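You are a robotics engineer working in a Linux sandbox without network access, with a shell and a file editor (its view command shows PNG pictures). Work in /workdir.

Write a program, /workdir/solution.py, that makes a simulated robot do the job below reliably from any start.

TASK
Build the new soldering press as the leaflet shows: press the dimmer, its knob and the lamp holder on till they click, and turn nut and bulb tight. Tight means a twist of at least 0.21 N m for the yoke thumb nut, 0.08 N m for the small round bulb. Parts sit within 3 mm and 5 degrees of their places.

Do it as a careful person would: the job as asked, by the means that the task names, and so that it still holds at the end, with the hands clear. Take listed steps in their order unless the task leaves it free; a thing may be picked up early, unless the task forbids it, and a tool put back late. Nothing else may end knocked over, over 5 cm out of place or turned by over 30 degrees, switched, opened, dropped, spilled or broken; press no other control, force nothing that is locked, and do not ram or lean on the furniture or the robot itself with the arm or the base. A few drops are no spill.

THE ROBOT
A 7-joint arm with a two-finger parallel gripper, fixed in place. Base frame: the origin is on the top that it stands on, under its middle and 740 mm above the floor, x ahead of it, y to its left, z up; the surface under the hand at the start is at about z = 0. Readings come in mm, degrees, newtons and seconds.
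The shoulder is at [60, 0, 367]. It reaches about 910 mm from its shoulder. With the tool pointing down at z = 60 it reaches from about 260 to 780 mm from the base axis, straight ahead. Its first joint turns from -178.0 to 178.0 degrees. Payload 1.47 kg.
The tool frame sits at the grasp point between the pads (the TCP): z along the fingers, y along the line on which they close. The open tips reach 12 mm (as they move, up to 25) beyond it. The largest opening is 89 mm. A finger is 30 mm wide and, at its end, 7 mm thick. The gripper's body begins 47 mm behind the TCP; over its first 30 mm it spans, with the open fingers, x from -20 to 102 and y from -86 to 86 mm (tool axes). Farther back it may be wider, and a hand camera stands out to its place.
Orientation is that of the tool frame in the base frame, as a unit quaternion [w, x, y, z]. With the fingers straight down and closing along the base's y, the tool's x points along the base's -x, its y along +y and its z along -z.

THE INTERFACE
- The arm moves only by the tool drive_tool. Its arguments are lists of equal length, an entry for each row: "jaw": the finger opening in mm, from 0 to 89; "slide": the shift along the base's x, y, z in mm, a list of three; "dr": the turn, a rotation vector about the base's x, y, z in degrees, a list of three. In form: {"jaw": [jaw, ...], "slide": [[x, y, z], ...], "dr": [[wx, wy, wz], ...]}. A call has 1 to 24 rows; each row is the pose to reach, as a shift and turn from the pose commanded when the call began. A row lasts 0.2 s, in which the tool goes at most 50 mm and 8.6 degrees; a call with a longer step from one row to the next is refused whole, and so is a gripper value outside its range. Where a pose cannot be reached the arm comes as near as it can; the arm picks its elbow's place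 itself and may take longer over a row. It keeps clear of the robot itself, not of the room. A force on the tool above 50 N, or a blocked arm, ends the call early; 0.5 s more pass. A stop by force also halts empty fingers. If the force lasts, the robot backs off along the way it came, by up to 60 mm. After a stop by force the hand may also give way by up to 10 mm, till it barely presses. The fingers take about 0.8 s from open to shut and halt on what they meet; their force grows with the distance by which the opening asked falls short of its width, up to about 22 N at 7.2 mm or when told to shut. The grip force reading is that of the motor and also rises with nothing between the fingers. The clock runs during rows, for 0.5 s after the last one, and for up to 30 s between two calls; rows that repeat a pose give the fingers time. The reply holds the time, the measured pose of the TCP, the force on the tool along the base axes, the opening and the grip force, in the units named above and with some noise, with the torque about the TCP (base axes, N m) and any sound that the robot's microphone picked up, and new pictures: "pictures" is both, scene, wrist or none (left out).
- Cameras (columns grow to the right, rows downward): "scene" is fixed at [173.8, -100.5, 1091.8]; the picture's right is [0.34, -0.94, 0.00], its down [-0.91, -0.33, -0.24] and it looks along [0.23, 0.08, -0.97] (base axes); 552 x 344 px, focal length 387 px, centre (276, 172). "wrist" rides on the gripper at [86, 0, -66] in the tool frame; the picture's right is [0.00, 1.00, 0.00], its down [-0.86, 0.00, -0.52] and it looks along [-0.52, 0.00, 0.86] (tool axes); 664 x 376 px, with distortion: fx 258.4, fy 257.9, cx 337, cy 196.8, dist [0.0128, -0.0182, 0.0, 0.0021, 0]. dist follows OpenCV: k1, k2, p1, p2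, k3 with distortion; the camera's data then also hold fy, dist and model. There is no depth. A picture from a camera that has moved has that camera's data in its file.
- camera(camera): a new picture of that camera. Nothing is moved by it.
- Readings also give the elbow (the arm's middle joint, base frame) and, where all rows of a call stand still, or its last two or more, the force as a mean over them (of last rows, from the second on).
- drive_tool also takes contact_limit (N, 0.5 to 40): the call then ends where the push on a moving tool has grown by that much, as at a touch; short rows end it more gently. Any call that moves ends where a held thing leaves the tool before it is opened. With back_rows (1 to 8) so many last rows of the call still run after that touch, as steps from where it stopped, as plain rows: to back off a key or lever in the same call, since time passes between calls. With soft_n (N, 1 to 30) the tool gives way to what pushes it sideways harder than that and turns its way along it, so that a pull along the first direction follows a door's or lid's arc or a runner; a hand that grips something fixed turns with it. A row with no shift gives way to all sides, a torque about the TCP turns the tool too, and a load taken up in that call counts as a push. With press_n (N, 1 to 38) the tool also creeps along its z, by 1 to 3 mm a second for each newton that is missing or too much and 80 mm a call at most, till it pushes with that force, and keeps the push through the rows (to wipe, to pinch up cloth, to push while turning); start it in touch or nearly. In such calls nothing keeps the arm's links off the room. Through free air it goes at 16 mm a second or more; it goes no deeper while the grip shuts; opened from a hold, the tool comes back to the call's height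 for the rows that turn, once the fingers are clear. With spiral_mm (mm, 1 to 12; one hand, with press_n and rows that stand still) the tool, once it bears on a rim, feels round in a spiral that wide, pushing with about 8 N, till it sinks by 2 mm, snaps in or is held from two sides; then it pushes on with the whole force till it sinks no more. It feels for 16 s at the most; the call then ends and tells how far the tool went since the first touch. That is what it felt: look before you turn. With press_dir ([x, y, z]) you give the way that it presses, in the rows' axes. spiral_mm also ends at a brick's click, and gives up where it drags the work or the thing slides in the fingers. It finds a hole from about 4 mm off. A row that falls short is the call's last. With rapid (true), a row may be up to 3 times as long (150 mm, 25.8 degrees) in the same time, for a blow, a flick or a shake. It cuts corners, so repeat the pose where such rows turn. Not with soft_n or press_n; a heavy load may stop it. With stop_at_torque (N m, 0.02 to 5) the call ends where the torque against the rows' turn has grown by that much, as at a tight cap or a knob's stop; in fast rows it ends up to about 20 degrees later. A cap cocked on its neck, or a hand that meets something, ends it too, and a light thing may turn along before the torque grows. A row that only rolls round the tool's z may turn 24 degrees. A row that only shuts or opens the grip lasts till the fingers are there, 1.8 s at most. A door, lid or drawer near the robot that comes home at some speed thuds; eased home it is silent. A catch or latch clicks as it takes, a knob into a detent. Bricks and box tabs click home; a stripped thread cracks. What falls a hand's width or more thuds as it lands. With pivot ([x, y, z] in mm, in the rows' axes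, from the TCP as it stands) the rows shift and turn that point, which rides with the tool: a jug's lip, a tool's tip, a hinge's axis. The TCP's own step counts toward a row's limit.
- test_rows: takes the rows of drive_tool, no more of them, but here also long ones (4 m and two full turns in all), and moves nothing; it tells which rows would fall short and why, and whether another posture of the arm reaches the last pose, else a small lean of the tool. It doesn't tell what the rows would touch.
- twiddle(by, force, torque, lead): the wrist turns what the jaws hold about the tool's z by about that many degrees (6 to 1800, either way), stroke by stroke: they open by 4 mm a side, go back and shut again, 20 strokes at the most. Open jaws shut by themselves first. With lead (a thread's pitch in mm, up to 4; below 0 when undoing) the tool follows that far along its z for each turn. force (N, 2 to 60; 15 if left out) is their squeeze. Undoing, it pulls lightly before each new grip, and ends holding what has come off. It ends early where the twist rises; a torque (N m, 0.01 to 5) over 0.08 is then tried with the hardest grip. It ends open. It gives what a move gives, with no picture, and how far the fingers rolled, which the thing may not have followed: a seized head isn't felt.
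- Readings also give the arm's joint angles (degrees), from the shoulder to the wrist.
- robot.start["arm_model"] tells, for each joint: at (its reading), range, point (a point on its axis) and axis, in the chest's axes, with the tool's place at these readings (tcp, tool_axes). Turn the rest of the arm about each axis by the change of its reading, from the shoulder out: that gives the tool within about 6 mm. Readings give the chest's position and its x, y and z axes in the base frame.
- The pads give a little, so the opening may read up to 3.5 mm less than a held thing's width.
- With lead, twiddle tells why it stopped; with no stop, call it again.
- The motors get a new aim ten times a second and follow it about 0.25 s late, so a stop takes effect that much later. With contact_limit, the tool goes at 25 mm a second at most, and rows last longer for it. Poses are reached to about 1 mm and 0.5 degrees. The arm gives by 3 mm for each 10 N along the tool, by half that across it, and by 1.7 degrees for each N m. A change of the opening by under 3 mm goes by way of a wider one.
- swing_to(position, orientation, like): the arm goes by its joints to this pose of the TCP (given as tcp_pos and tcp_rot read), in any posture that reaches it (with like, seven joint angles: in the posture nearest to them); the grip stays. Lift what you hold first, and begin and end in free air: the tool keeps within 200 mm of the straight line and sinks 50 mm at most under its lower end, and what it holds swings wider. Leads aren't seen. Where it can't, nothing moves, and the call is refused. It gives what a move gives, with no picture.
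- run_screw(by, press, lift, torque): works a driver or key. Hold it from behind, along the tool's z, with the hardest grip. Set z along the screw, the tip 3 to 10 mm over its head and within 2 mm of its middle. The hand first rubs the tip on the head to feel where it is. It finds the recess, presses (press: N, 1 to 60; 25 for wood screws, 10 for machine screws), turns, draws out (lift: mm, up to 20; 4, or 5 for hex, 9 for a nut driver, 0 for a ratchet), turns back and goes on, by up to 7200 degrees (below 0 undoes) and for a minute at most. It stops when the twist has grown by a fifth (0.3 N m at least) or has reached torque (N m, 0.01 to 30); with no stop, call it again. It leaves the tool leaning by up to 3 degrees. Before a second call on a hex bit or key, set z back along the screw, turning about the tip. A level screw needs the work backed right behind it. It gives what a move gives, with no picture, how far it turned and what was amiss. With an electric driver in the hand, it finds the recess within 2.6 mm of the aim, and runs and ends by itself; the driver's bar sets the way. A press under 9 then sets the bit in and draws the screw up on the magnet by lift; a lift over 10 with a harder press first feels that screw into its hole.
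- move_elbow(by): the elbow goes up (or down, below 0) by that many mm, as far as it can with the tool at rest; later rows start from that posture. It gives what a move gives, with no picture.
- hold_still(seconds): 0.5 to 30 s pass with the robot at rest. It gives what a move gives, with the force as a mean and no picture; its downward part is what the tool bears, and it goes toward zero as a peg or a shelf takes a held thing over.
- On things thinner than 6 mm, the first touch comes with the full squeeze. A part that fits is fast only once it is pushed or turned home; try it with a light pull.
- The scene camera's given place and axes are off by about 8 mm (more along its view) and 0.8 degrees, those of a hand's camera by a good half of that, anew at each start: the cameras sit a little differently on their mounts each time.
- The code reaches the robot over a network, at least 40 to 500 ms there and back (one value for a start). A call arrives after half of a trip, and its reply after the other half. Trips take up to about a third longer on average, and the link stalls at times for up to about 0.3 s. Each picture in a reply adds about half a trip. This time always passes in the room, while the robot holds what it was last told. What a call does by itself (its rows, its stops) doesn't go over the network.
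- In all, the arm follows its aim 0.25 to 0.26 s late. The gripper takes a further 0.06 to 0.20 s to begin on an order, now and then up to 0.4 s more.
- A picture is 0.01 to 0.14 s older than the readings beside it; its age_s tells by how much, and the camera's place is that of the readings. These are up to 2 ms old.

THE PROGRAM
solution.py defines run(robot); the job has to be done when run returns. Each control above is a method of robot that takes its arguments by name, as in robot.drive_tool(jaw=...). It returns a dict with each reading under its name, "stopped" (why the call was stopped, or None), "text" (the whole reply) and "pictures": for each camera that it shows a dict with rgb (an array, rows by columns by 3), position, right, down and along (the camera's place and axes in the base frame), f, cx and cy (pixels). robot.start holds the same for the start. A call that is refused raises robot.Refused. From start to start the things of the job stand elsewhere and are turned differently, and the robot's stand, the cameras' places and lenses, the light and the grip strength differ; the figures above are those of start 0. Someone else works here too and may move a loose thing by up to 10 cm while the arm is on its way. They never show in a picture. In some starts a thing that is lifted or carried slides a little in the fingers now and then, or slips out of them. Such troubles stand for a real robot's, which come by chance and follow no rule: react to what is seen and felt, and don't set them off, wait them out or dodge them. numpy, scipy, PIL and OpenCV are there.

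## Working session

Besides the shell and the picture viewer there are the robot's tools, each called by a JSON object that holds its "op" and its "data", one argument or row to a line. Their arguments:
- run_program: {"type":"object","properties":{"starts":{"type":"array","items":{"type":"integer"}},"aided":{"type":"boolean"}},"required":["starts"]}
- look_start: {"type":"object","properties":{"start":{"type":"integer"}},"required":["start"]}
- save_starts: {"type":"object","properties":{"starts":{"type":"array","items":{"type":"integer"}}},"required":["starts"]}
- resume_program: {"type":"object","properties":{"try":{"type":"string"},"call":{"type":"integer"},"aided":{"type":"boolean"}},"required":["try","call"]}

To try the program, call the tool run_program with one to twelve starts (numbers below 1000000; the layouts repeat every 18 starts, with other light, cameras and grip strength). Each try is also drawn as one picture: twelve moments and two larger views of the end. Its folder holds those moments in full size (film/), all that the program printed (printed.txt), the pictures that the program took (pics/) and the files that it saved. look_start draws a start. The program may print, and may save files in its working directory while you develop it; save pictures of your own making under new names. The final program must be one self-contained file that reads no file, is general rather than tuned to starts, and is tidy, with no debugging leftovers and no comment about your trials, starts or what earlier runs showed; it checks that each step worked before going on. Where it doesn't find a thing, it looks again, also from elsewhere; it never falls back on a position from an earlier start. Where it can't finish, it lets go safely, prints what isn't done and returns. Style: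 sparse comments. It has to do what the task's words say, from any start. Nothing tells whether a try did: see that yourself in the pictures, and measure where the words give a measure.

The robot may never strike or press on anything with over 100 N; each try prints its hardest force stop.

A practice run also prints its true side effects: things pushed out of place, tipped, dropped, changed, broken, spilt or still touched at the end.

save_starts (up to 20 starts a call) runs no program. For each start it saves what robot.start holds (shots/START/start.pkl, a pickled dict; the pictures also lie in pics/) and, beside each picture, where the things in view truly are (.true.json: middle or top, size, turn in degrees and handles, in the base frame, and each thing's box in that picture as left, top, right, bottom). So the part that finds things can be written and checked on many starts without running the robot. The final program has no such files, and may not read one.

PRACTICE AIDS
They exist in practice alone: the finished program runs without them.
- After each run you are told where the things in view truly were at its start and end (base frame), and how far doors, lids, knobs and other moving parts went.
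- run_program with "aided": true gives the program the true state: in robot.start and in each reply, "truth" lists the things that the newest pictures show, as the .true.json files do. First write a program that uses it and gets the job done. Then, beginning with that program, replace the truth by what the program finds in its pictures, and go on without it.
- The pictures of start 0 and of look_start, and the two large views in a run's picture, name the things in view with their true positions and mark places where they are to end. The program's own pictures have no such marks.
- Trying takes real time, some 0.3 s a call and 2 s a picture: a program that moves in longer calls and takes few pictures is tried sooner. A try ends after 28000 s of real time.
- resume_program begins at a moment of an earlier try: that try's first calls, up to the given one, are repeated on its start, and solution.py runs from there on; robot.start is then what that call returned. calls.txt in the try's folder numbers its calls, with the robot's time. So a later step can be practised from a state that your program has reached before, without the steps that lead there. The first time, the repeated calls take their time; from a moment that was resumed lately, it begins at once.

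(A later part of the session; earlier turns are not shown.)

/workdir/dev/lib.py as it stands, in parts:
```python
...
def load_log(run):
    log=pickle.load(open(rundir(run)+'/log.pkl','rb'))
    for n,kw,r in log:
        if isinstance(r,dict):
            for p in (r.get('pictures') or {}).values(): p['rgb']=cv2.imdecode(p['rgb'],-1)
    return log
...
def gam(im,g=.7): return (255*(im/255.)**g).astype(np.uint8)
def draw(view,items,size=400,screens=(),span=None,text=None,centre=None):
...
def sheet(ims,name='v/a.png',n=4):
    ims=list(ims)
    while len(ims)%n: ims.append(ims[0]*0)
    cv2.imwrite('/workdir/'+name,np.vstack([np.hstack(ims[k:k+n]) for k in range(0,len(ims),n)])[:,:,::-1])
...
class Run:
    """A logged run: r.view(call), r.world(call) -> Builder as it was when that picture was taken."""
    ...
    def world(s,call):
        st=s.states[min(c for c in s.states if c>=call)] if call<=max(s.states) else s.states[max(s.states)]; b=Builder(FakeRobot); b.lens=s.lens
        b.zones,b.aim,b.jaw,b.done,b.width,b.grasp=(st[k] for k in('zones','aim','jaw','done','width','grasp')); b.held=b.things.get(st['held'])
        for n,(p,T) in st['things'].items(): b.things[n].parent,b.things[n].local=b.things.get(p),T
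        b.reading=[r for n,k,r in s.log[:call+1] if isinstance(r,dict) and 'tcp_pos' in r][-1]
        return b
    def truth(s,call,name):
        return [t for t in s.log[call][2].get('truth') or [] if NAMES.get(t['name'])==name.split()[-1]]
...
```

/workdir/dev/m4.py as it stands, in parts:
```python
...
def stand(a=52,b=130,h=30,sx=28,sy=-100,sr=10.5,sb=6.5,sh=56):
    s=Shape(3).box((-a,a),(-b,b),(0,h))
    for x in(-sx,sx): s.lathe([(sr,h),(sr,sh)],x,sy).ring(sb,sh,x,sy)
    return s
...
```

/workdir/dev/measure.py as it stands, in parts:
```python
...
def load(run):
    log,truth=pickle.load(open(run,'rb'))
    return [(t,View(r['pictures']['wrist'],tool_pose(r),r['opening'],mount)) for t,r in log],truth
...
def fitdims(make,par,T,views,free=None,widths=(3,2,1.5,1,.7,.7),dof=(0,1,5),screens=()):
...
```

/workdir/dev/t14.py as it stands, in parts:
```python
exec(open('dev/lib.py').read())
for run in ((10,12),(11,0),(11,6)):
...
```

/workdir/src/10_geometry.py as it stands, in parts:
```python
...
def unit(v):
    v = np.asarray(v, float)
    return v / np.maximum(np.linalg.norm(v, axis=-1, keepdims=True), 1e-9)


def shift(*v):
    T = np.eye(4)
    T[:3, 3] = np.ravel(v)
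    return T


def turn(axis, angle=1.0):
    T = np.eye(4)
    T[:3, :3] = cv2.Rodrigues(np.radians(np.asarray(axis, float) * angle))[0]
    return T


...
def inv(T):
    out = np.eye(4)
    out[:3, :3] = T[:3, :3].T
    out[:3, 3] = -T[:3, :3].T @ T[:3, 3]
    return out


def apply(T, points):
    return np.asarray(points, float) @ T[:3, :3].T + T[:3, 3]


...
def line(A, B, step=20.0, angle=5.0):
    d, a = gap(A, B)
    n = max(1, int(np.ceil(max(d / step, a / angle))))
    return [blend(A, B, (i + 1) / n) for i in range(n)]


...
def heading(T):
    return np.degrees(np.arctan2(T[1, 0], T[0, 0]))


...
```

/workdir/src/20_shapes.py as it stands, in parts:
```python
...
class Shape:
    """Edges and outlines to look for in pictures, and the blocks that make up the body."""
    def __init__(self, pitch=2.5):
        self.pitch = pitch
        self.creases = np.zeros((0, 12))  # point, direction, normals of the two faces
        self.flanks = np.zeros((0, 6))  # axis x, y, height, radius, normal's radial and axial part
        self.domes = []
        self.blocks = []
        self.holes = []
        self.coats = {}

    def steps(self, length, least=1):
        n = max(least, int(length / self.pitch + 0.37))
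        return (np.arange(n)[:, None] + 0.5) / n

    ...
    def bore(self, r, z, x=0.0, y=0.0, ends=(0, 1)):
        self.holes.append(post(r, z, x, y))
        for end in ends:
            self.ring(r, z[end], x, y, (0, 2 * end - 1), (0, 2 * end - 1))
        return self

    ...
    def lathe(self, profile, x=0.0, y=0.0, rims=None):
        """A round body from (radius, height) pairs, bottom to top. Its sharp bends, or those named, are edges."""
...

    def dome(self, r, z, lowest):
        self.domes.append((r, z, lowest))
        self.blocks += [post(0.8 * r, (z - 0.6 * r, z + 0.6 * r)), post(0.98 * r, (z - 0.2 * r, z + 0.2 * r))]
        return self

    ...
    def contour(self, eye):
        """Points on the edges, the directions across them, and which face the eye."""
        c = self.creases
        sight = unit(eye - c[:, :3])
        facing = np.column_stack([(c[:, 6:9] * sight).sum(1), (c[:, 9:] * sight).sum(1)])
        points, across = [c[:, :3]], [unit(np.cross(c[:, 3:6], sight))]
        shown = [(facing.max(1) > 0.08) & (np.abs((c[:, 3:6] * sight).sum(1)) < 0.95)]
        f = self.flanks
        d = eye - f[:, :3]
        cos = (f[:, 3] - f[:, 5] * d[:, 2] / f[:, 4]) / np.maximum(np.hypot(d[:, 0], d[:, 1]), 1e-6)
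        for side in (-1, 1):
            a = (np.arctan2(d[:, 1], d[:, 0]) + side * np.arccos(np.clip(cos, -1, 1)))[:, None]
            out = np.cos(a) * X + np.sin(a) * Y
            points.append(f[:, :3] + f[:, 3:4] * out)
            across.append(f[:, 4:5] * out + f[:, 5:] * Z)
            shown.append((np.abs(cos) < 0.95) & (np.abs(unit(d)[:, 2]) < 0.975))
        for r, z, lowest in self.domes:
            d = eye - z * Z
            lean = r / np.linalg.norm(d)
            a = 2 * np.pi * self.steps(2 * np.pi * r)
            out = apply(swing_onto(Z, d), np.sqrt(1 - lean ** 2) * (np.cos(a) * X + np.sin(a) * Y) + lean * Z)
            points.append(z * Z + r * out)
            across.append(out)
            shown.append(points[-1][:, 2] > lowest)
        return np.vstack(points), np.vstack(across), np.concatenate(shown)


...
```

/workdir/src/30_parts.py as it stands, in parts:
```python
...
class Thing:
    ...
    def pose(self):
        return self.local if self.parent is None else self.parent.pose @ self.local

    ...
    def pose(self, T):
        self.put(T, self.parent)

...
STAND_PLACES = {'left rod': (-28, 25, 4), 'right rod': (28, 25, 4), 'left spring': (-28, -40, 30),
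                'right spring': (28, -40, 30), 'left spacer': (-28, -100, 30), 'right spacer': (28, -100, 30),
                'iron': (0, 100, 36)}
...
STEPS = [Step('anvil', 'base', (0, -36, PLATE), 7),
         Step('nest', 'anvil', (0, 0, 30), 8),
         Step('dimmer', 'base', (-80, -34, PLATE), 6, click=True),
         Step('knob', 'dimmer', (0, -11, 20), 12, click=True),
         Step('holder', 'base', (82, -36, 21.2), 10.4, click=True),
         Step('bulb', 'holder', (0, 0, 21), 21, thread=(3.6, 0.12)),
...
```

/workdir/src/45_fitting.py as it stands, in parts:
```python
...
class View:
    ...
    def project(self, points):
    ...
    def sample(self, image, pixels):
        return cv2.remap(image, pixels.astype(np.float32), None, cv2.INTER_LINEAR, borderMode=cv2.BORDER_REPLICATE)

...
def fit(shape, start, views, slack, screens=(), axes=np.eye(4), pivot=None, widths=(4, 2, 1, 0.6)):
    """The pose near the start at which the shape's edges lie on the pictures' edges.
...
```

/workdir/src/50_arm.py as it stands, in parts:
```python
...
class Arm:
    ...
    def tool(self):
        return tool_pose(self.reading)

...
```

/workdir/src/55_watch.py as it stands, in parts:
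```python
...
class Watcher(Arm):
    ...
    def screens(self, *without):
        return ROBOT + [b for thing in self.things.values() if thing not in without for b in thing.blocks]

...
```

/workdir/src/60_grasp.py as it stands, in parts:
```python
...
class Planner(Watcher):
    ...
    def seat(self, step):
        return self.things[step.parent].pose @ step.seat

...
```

View /workdir/v/a.png

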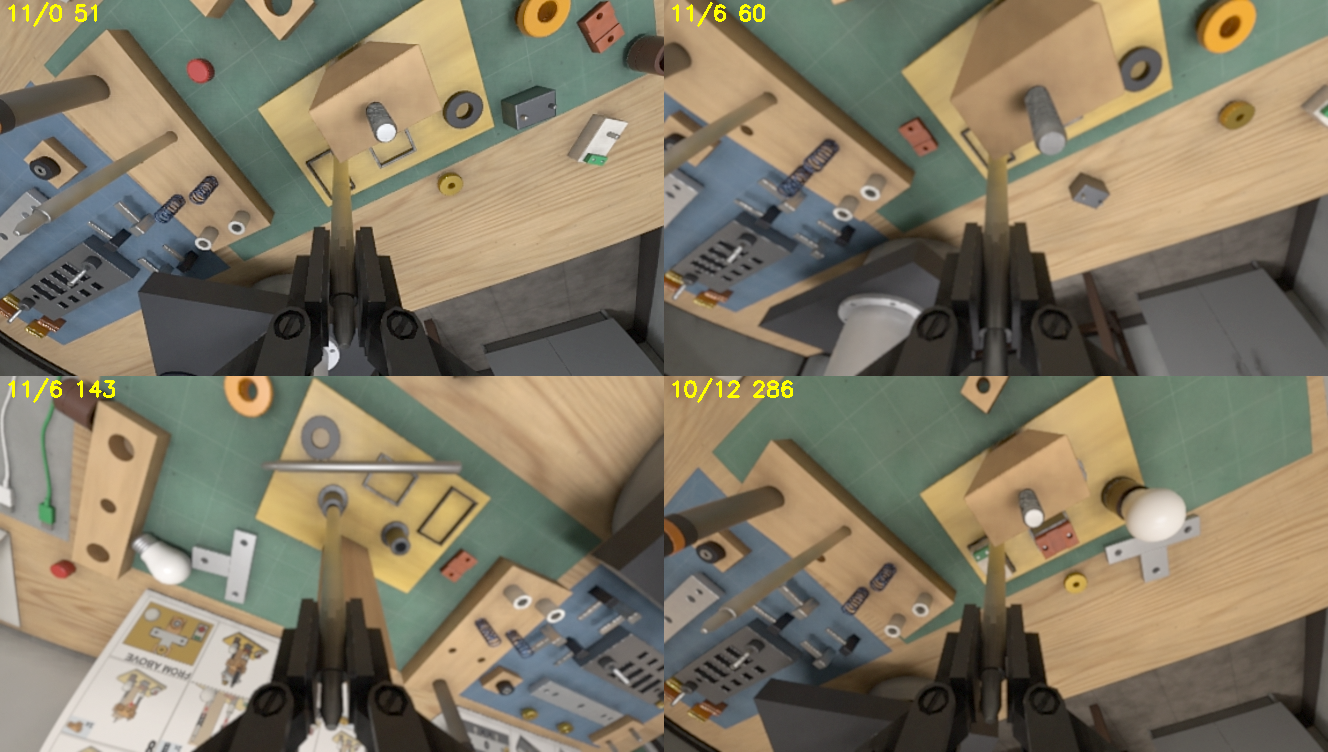

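```bash
cd /workdir && cat > dev/t15.py <<'E'
exec(open('dev/lib.py').read())
import re,collections
c=collections.Counter(); h=collections.Counter()
for d in sorted(glob.glob('runs/01*_start*')):
    if not os.path.exists(d+'/log.pkl'): continue
    for n,kw,r in pickle.load(open(d+'/log.pkl','rb')):
        if isinstance(r,dict):
            if r.get('stopped'): c[n+': '+re.sub(r'-?[\d.]+','#',r['stopped'])]+=1
            if r.get('heard'): h[n,repr(r['heard'])]+=1
            if n=='camera': cam=r
        else: c['REF '+re.sub(r'-?[\d.]+','#',r)]+=1
for k,v in c.items(): print(v,k)
print(h); print(cam.keys(), cam['text'])
r=Run(11,0)
print(r.log[250][2]['text'], r.log[250][2].keys())
ims=[]
for call in sorted(r.views):
    if 199<call<275:
        v=r.views[call]; b=r.world(call); p=b.parts['right spring']
        T=v.tool@inv(b.grasp) if b.held else p.pose
        ims.append(draw(v,[(p.shape,T)],330,text=str(call),span=150))
sheet(ims)
E
python dev/t15.py
```

```text
97 drive_tool: stopped in row #: the force on the tool changed by as much as was asked; the commanded pose now lies on the row's line, as far along as the tool got
6 drive_tool: stopped in row #: it sank and bears again, or is held from two sides; the commanded pose is now the measured one
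1 twiddle: it has come off its thread and is still held
3 drive_tool: stopped in row #: the held thing left the tool; the commanded pose is now the measured one
2 drive_tool: stopped in row #: the torque grew by the amount asked; the commanded pose is now the measured one
1 REF it found no way there; nothing moved
Counter({('drive_tool', "'snap'"): 21, ('drive_tool', "'pop'"): 19, ('drive_tool', "'thud'"): 3, ('drive_tool', "'snap, pop'"): 2, ('twiddle', "'pop'"): 1, ('swing_to', "'thud'"): 1, ('drive_tool', "'pop, pop'"): 1})
dict_keys(['stopped', 'text', 'taken', 'truth', 'pictures']) taken
t: 324.8
tcp_pos: [451.4, -43.5, 239.0]
tcp_rot: [-0.034, 0.958, -0.125, -0.257]
ft_force: [0.3, 0.3, 0.7]
ft_torque: [0.0, -0.01, -0.01]
opening: 18.5
grasp_force: 21.7
joint angles: [-7.7, 15.8, -0.7, 111.2, 3.6, 83.0, 5.1]
elbow: [187.6, -19.5, 633.5]
joints allow a turn about the tool's z of: [170.0, -180.0]
chest position: [0.0, 0.1, 367.1]
chest axes: [[1.0, 0.0, 0.0], [0.0, 1.0, 0.0], [0.0, 0.0, 1.0]]
stopped in row 5: the force on the tool changed by as much as was asked; the commanded pose now lies on the row's line, as far along as the tool got dict_keys(['stopped', 'text', 't', 'tcp_pos', 'tcp_rot', 'ft_force', 'ft_torque', 'opening', 'grasp_force', 'joint angles', 'elbow', "joints allow a turn about the tool's z of", 'chest position', 'chest axes', 'stopped in row 5', 'truth', 'pictures'])
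```

View /workdir/v/a.png

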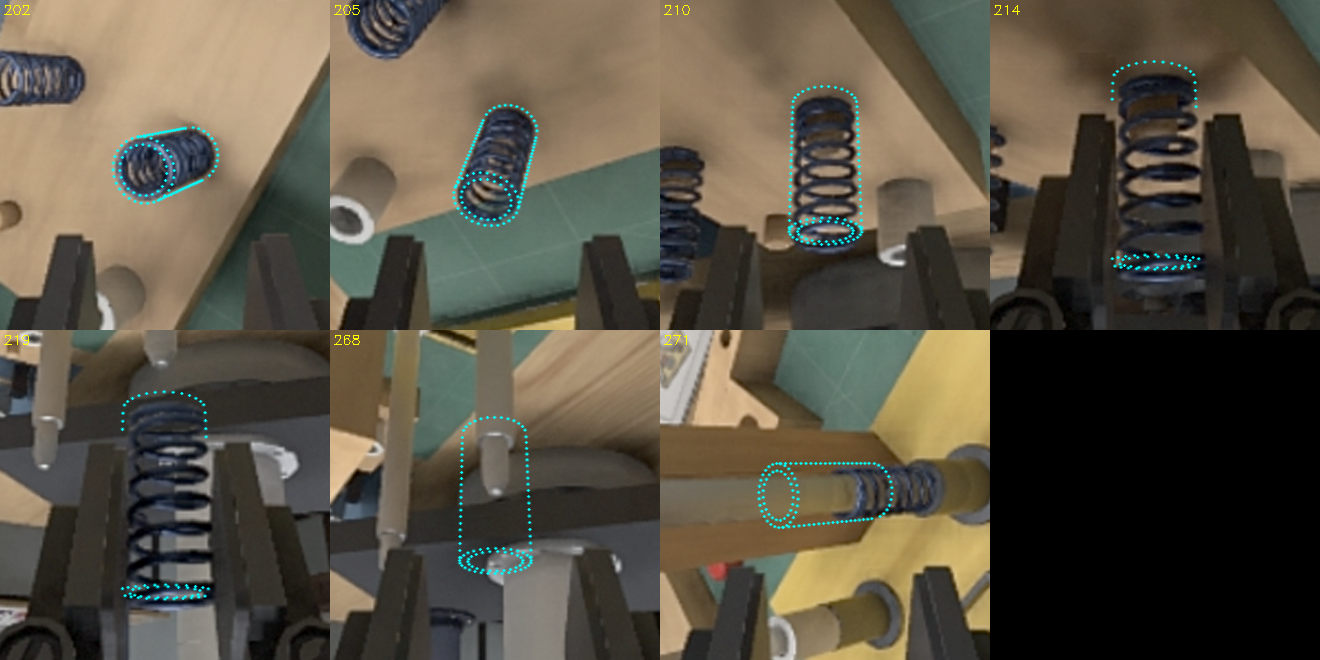

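```bash
cd /workdir && sed -n '/def fitdims/,$p' dev/measure.py; cat > dev/t15.py <<'E'
exec(open('dev/lib.py').read())
r=Run(11,0); ims=[]
sp=Shape(2).lathe([(9.2,0),(9.2,40)]).bore(7.3,(0,40)); sp.creases=sp.creases[np.hypot(sp.creases[:,0],sp.creases[:,1])>8]
b0=r.world(202); T0=b0.stand.pose@shift(STAND_PLACES['right spring']); print(T0[:3,3], r.truth(202,'spring'))
for call in (202,205,210,214,219,271):
    v=r.views[call]; b=r.world(call); p=b.parts['right spring']
    T=v.tool@inv(b.grasp)@shift(0,0,2.6) if b.held else T0
    if call==271: T=b.seat(STEPS[11])
    k=int(6.5*v.focus[0]/np.linalg.norm(v.eye-T[:3,3]))|1
    v.tone=cv2.morphologyEx(v.tone,cv2.MORPH_OPEN,cv2.getStructuringElement(cv2.MORPH_ELLIPSE,(k,k)))
    v.rgb=np.clip((v.tone/16)**2-6,0,255).astype(np.uint8)
    f=fit(sp,T,[v],(2,2,2,.5,.5,.1),b.screens(p),widths=(3,1.5,.8,.6)); print(call,k,f.support,f.count,f.pose[:3,3]-T[:3,3])
    u=v.project(apply(f.pose,(0,0,10))).astype(int); print(v.rgb[u[1],u[0]]*v.lens.gain)
    ims.append(draw(v,[(sp,f.pose)],330,text=str(call),span=150))
f=fit(sp,T0,[r.views[c] for c in (202,205,210)],(2,2,2,.5,.5,.1),widths=(3,1.5,.8,.6)); print(f.support,f.pose[:3,3]-T0[:3,3])
sheet(ims,n=3)
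E
python dev/t15.py
```

```text
def fitdims(make,par,T,views,free=None,widths=(3,2,1.5,1,.7,.7),dof=(0,1,5),screens=()):
    par=dict(par); keys=free or list(par)
    for w in widths:
        s=make(**par); Js=[];F=[]
        alt=[]
        for k in keys:
            for e in (1e-3,-1e-3):
                s2=make(**{**par,k:par[k]+e})
                if s2.creases.shape==s.creases.shape and s2.flanks.shape==s.flanks.shape: break
            alt.append((s2,e))
        for v in views:
            P,A,m=v.visible(s,T,screens)
            if len(P)<4: continue
            wh,st,g=v.edges_near(P,A,np.ceil(2.2*w)); eye=apply(inv(T),v.eye)
            J=[((apply(T,s2.contour(eye)[0][m])-P)*g).sum(1)/e for s2,e in alt]
            Js.append(np.column_stack([np.hstack([g,np.cross(P-T[:3,3],g)])[:,list(dof)]]+J)); F.append((wh,st))
        J=np.vstack(Js); wh,st=(np.vstack(c) for c in zip(*F)); dx=np.zeros(J.shape[1])
        for _ in range(6):
            miss,tr=pulls(wh,st,J@dx,w); W=J.T*tr; H=W@J+np.eye(len(dx))*.5; dx=dx+np.linalg.solve(H,W@miss-.5*dx)
        tw=np.zeros(6); tw[list(dof)]=dx[:len(dof)]
        T=shift(tw[:3])@about(T[:3,3],turn(np.degrees(tw[3:])))@T
        for k,d in zip(keys,dx[len(dof):]): par[k]+=d
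    print(' '.join(f'{k}={par[k]:.2f}' for k in keys),'| pos',T[:3,3],'yaw %.2f'%heading(T),'support %.2f rms %.2f'%(tr.mean(),np.sqrt((tr*miss**2).sum()/tr.sum())))
    return par,T
[274.51 155.41  30.  ] [{'name': 'return spring', 'centre': [237.0, 197.0, 50.0], 'size': [19.0, 19.0, 40.0], 'yaw': -47.0, 'tilt': 0, 'foot_top_z': [30.0, 70.0]}, {'name': 'return spring', 'centre': [275.0, 156.0, 50.0], 'size': [19.0, 19.0, 40.0], 'yaw': -47.0, 'tilt': 0, 'foot_top_z': [30.0, 70.0]}]
202 9 0.716056696439666 65 [-2.09  0.14 -4.66]
[28.78 36.28 54.4 ]
205 9 0.6545802494888336 63 [ 0.02 -2.96 -5.23]
[23.45 25.91 29.67]
210 11 0.32151867359038966 69 [-0.94 -0.95  0.64]
[23.45 23.84 26.7 ]
214 13 0.15841269832981505 32 [ 0.04 -0.19 -1.41]
[14.92 14.51 14.84]
219 13 0.308368603901623 53 [-1.13 -1.21  0.69]
[ 7.46 11.4  17.8 ]
271 9 0.1397639154847566 75 [-1.72  0.35  0.19]
[75.69 59.09 29.67]
0.41666429843998853 [-0.63  0.04  1.04]
```

View /workdir/v/a.png

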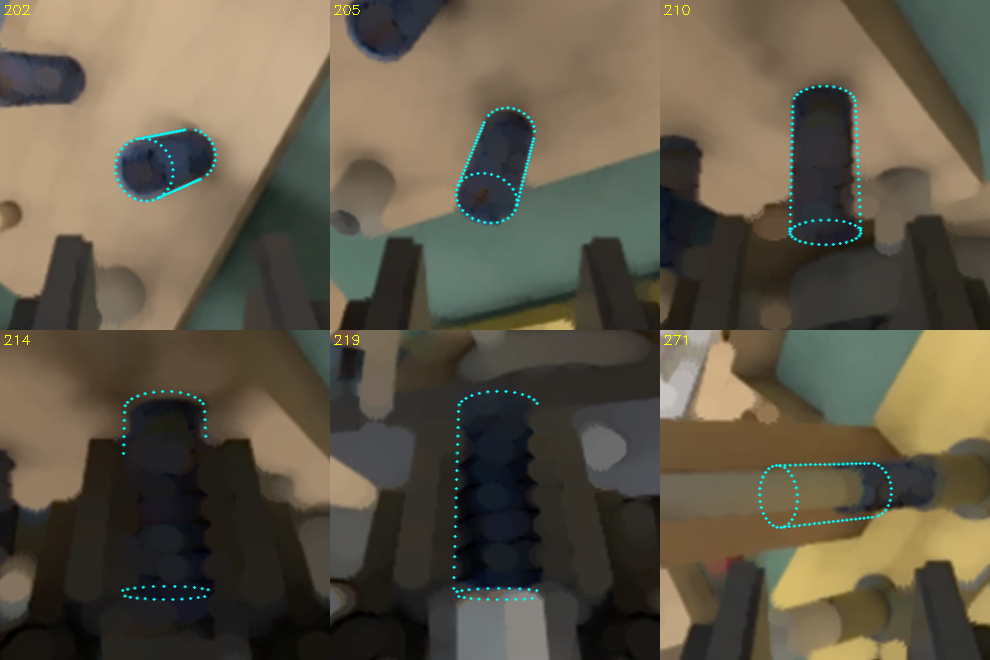

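```bash
cd /workdir && cat > dev/t15.py <<'E'
exec(open('dev/lib.py').read())
r=Run(11,0); ims=[]
b0=r.world(202); T0=b0.stand.pose@shift(STAND_PLACES['right spring'])
for call in (202,205,210,214):
    v=r.views[call]; T=T0
    a,z=np.meshgrid(np.radians(np.arange(-180,180,1.2)),np.arange(46,-6,-.1))
    P=apply(T,np.stack([8*np.cos(a),8*np.sin(a),z],-1))
    im=gam(v.sample(v.rgb,v.project(P)),.6)
    n=np.stack([np.cos(a),np.sin(a),0*z],-1)@T[:3,:3].T
    im[((v.eye-P)*n).sum(-1)<0]//=2
    for zz in range(0,41,5): cv2.line(im,(0,(46-zz)*10),(10,(46-zz)*10),(0,255,255))
    ims.append(im)
v=r.views[214]; c=v.project(apply(T0,(0,0,20))).astype(int)
ims.append(cv2.resize(gam(v.rgb[c[1]-65:c[1]+65,c[0]-37:c[0]+38],.6),(300,520),interpolation=cv2.INTER_CUBIC))
sheet(ims,n=5)
E
python dev/t15.py
```

```text
(no output)
```

View /workdir/v/a.png

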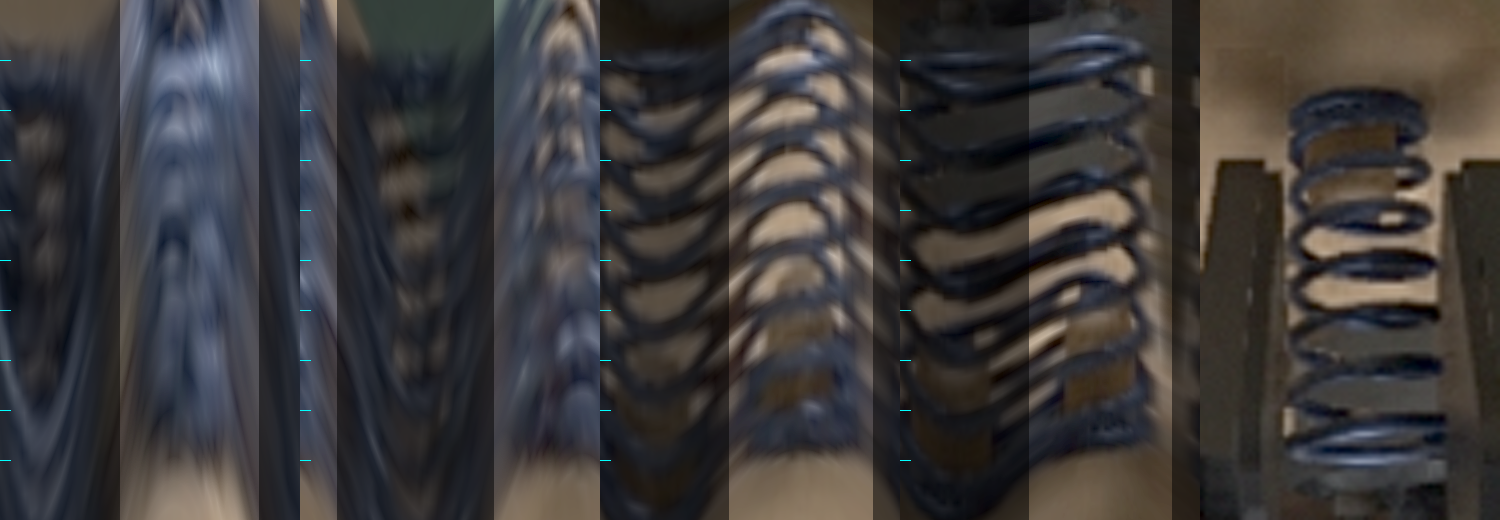

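```bash
cd /workdir && python - <<'E'
import re
s=open('src/20_shapes.py').read()
s=s.replace("""        self.domes = []
""","""        self.wires = np.zeros((0, 7))  # point, direction, radius
        self.domes = []
""")
s=s.replace("""    def dome(self""","""    def coil(self, r, wire, turns, heights):
        a = 2 * np.pi * turns[-1] * self.steps(2 * np.pi * r * turns[-1])
        p = r * (np.cos(a) * X + np.sin(a) * Y) + np.interp(a / 2 / np.pi, turns, heights) * Z
        self.wires = np.column_stack([p, unit(np.gradient(p, axis=0)), np.full(len(p), wire)])
        return self

    def dome(self""")
s=s.replace("""        for r, z, lowest in self.domes:
            d = eye""","""        w = self.wires
        sight = unit(eye - w[:, :3])
        for out in unit(np.cross(w[:, 3:6], sight)) * [[[-1]], [[1]]]:
            points.append(w[:, :3] + w[:, 6:] * out)
            across.append(out)
            shown.append((w[:, :2] * sight[:, :2]).sum(1) > 2.5)
        for r, z, lowest in self.domes:
            d = eye""")
open('src/20_shapes.py','w').write(s)
E
cat > dev/t15.py <<'E'
exec(open('dev/lib.py').read())
r=Run(11,0); ims=[]
b0=r.world(202); T0=b0.stand.pose@shift(STAND_PLACES['right spring'])
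V=[r.views[c] for c in (205,210,214)]
def make(R,w,N,n0,a,z0=.9):
    s=Shape(2.5).coil(R,w,[0,n0,N-n0,N],[z0,z0+a,40-z0-a,40-z0]); s.creases=np.array([[0,0,20,0,0,1,0,0,0,0,0,0.]]); return s
res=[]
for N,n0,a in product((7,7.5,8,8.5,9),(1,),(0.1,1,1.8)):
    s=make(8.1,.85,N,n0,a)
    for yaw in range(0,360,30):
        f=fit(s,T0@turn(Z,yaw),V,(1,1,.3,.1,.1,20),widths=(2,1,.6)); res.append((round(f.support,3),N,n0,a,round(heading(f.pose)),f.pose))
res.sort(key=lambda x:-x[0])
for x in res[:8]: print(x[:5],x[5][:3,3]-T0[:3,3])
_,N,n0,a,_,T=res[0]
par,T=fitdims(make,dict(R=8.1,w=.85,N=N,n0=n0,a=a,z0=.9),T,V,free=['R','w','a','z0'],widths=(1.5,1,.7,.7,.7))
sheet([draw(v,[(make(**par),T)],440,span=130) for v in V],n=3)
E
python dev/t15.py
```

```text
(np.float64(0.402), 8, 1, 1.8, -39) [-0.5  -0.4   0.48]
(np.float64(0.402), 8, 1, 1.8, -68) [-0.09 -0.36  0.29]
(np.float64(0.399), 8.5, 1, 0.1, -130) [-0.35 -0.4   0.51]
(np.float64(0.398), 8, 1, 1.8, -49) [-0.3  -0.45  0.43]
(np.float64(0.397), 8.5, 1, 1, -172) [ 0.44 -0.43  0.42]
(np.float64(0.396), 8, 1, 1.8, -59) [-0.14 -0.53  0.36]
(np.float64(0.391), 8.5, 1, 0.1, -147) [-0.53 -0.48  0.19]
(np.float64(0.389), 8, 1, 1.8, -73) [-0.08 -0.62  0.22]
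R=8.18 w=0.84 a=2.17 z0=0.55 | pos [274.11 154.97  30.48] yaw -47.84 support 0.39 rms 0.42
```

View /workdir/v/a.png

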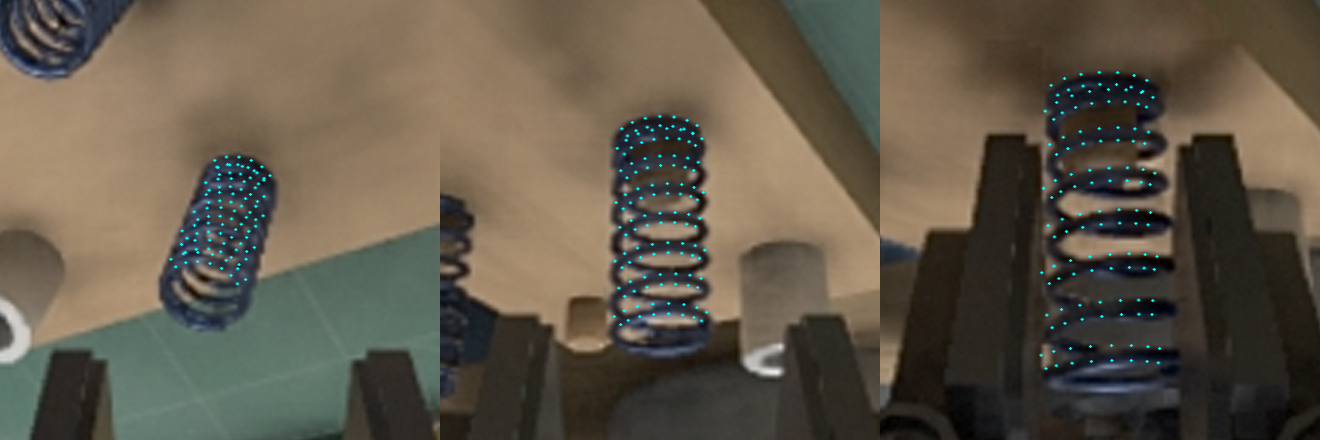

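```bash
cd /workdir && cat > dev/t15.py <<'E'
exec(open('dev/lib.py').read())
from scipy.optimize import minimize
r=Run(11,0); ims=[]
b0=r.world(202); T0=b0.stand.pose@shift(STAND_PLACES['right spring'])
V=[r.views[c] for c in (205,210,214)]
def wire(v):
    c=v.rgb.astype(np.float32)*v.lens.gain+6
    return cv2.GaussianBlur(np.clip(np.log(c[...,2]/c[...,0]),-.3,.3)-0.3*np.clip(np.log(c[...,0]),3,4.5),(0,0),.7)
W=[wire(v) for v in V]
t=np.linspace(0,1,600)
def pts(p):
    x,y,R,za,zb,N,ph,n0,a=p
    n=t*N; z=np.interp(n,[0,n0,N-n0,N],[za,za+a,zb-a,zb]); an=2*np.pi*n+np.radians(ph)
    return apply(T0,np.column_stack([x+R*np.cos(an),y+R*np.sin(an),z]))
def cost(p): return -sum(w*v.sample(I,v.project(pts(p))[None]).mean() for v,I,w in zip(V,W,(.3,1,1)))
res=[]
for N in (7,8,9):
  for ph in range(0,360,60):
    for n0,a in ((1,.2),(1,1.8),(.5,1)):
        p0=np.array([0,0,8.1,1,40,N,ph,n0,a]); sc=np.array([.5,.5,.2,1,1,.2,20,.2,.5])
        o=minimize(lambda q:cost(p0+q*sc)+1e-3*(q*q).sum(),np.zeros(9),method='Powell',options=dict(maxiter=3,xtol=.05)); res.append((o.fun,p0+o.x*sc))
res.sort(key=lambda x:x[0])
for f,p in res[:8]: print('%.3f'%f,p)
p=res[0][1]
for v in V:
    c=v.project(apply(T0,(0,0,20))); k=5; M=np.array([[k,0,220-k*c[0]],[0,k,300-k*c[1]]])
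    im=cv2.warpAffine(gam(v.rgb,.6),M,(440,600),flags=cv2.INTER_CUBIC)
    for u in v.project(pts(p)[::2])@M[:,:2].T+M[:,2]: cv2.circle(im,tuple(int(a*8) for a in u),7,(0,255,255),-1,cv2.LINE_AA,3)
    ims.append(im)
sheet(ims,n=3)
E
python dev/t15.py
```

```text
2.213 [  0.16  -0.21   7.07   1.12  40.35   5.99 107.64   3.17   1.21]
2.243 [ 0.45 -0.39  7.46  1.27 39.96  8.01 -0.13  1.02  1.75]
2.245 [  0.38  -0.58   7.49   1.71  39.07   8.03 -11.33   0.86   0.07]
2.257 [ 0.38 -0.41  7.5   2.54 39.79  7.95 45.8   0.87  0.39]
2.261 [  0.29  -0.16   7.19   1.38  39.91   6.7  260.     3.29   0.58]
2.268 [  0.48  -0.24   7.5    2.43  40.86   8.91 260.96   1.21   0.22]
2.268 [  0.38  -0.42   7.44   1.27  38.29   8.12 291.31   0.96   0.2 ]
2.268 [ 0.5  -0.12  7.48  2.37 41.11  8.08 53.42  1.01  1.71]
```

View /workdir/v/a.png

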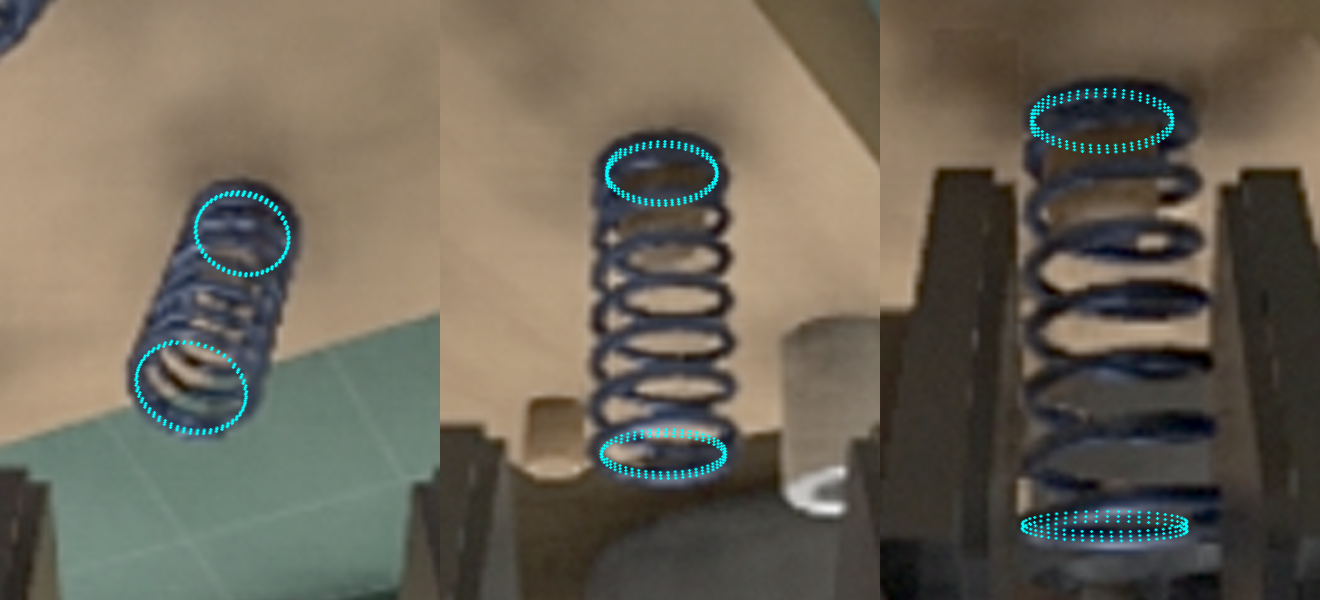

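```bash
cd /workdir && cat > dev/t15.py <<'E'
exec(open('dev/lib.py').read())
def tube(R,lo,hi,ri): return Shape(2).lathe([(R,lo),(R,hi)]).bore(ri,(lo,hi))
hel=Shape(2.5).coil(8.2,.87,[0,1,7,8],[.9,2.7,37.3,39.1]); hel.creases=np.array([[0,0,20,0,0,1,0,0,0,0,0,0.]])
for n,s in ((11,0),(10,12)):
  r=Run(n,s)
  for m in r.marks:
    if m['kind']=='state' and 'spring' in m['name']:
        calls=[c for c in sorted(r.views) if c>m['call']][:7]; name=m['name']
        b0=r.world(calls[0]); T0=b0.stand.pose@shift(STAND_PLACES[name]); V=[r.views[c] for c in calls[:3]]
        print(n,s,name,calls)
        par,T=fitdims(tube,dict(R=9,lo=.3,hi=39.7,ri=7.3),T0,V); print(T[:3,3]-T0[:3,3])
        sc=b0.screens(b0.parts[name])
        for sh in (tube(9,.3,39.7,7.3),hel):
            f=fit(sh,T0,V[:2],(4,4,2,3,3,8),sc,widths=(3,1.5,.8,.6)); print('  stand %.2f'%f.support,f.count,f.pose[:3,3]-T0[:3,3],end='')
            f=fit(sh,shift(30,30,0)@T0,V[:2],(4,4,2,3,3,8),sc,widths=(3,1.5,.8,.6)); print(' none %.2f'%f.support,end='')
            b=r.world(calls[-1]); st=[x for x in STEPS if x.part==name][0]; S=b.seat(st)@shift(0,0,-26*(n==11))
            fs=[fit(sh,S@turn(Z,a),[r.views[calls[-1]]],(2,2,2,2,2,25),b.screens(b.parts[name]),widths=(3,1.5,.8,.6)) for a in range(0,360,60)]
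            f=max(fs,key=lambda f:f.support); print(' seat %.2f'%f.support,f.count,f.pose[:3,3]-S[:3,3],end='')
            fs=[fit(sh,S@shift(0,0,50)@turn(Z,a),[r.views[calls[-1]]],(2,2,2,2,2,25),b.screens(b.parts[name]),widths=(3,1.5,.8,.6)) for a in range(0,360,60)]
            print(' none %.2f'%max(f.support for f in fs))
E
python dev/t15.py
```

```text
11 0 right spring [202, 205, 210, 214, 219, 268, 271]
R=8.68 lo=0.95 hi=39.14 ri=8.70 | pos [274.46 155.44  30.  ] yaw -48.55 support 0.66 rms 0.31
[-0.06  0.03  0.  ]
  stand 0.65 182 [-0.04  0.14 -0.86] none 0.00 seat 0.53 67 [ 0.22  2.49 -1.74] none 0.18
  stand 0.40 158 [0.05 0.47 1.07] none 0.00 seat 0.37 106 [-0.86  0.56  0.4 ] none 0.03
10 12 left spring [401, 404, 409, 413, 418, 425, 430]
R=8.52 lo=1.38 hi=38.96 ri=8.60 | pos [300.95  99.61  30.  ] yaw -43.83 support 0.63 rms 0.30
[-0.18  0.06  0.  ]
  stand 0.54 182 [-0.57  0.95 -0.92] none 0.04 seat 0.61 60 [ 2.47  4.37 -3.37] none 0.12
  stand 0.28 170 [-0.36  0.03  1.03] none 0.01 seat 0.29 116 [-0.18 -1.23  0.64] none 0.09
10 12 right spring [436, 439, 443, 447, 452, 460, 463]
R=8.50 lo=1.37 hi=39.54 ri=8.56 | pos [346.6   66.66  30.  ] yaw -36.92 support 0.65 rms 0.28
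[-0.03 -0.24  0.  ]
  stand 0.48 182 [-0.42  0.1  -0.78] none 0.01 seat 0.30 70 [0.17 0.64 0.2 ] none 0.37
  stand 0.23 159 [ 1.15  0.54 -0.87] none 0.02 seat 0.19 116 [1.99 0.35 0.3 ] none 0.07
```

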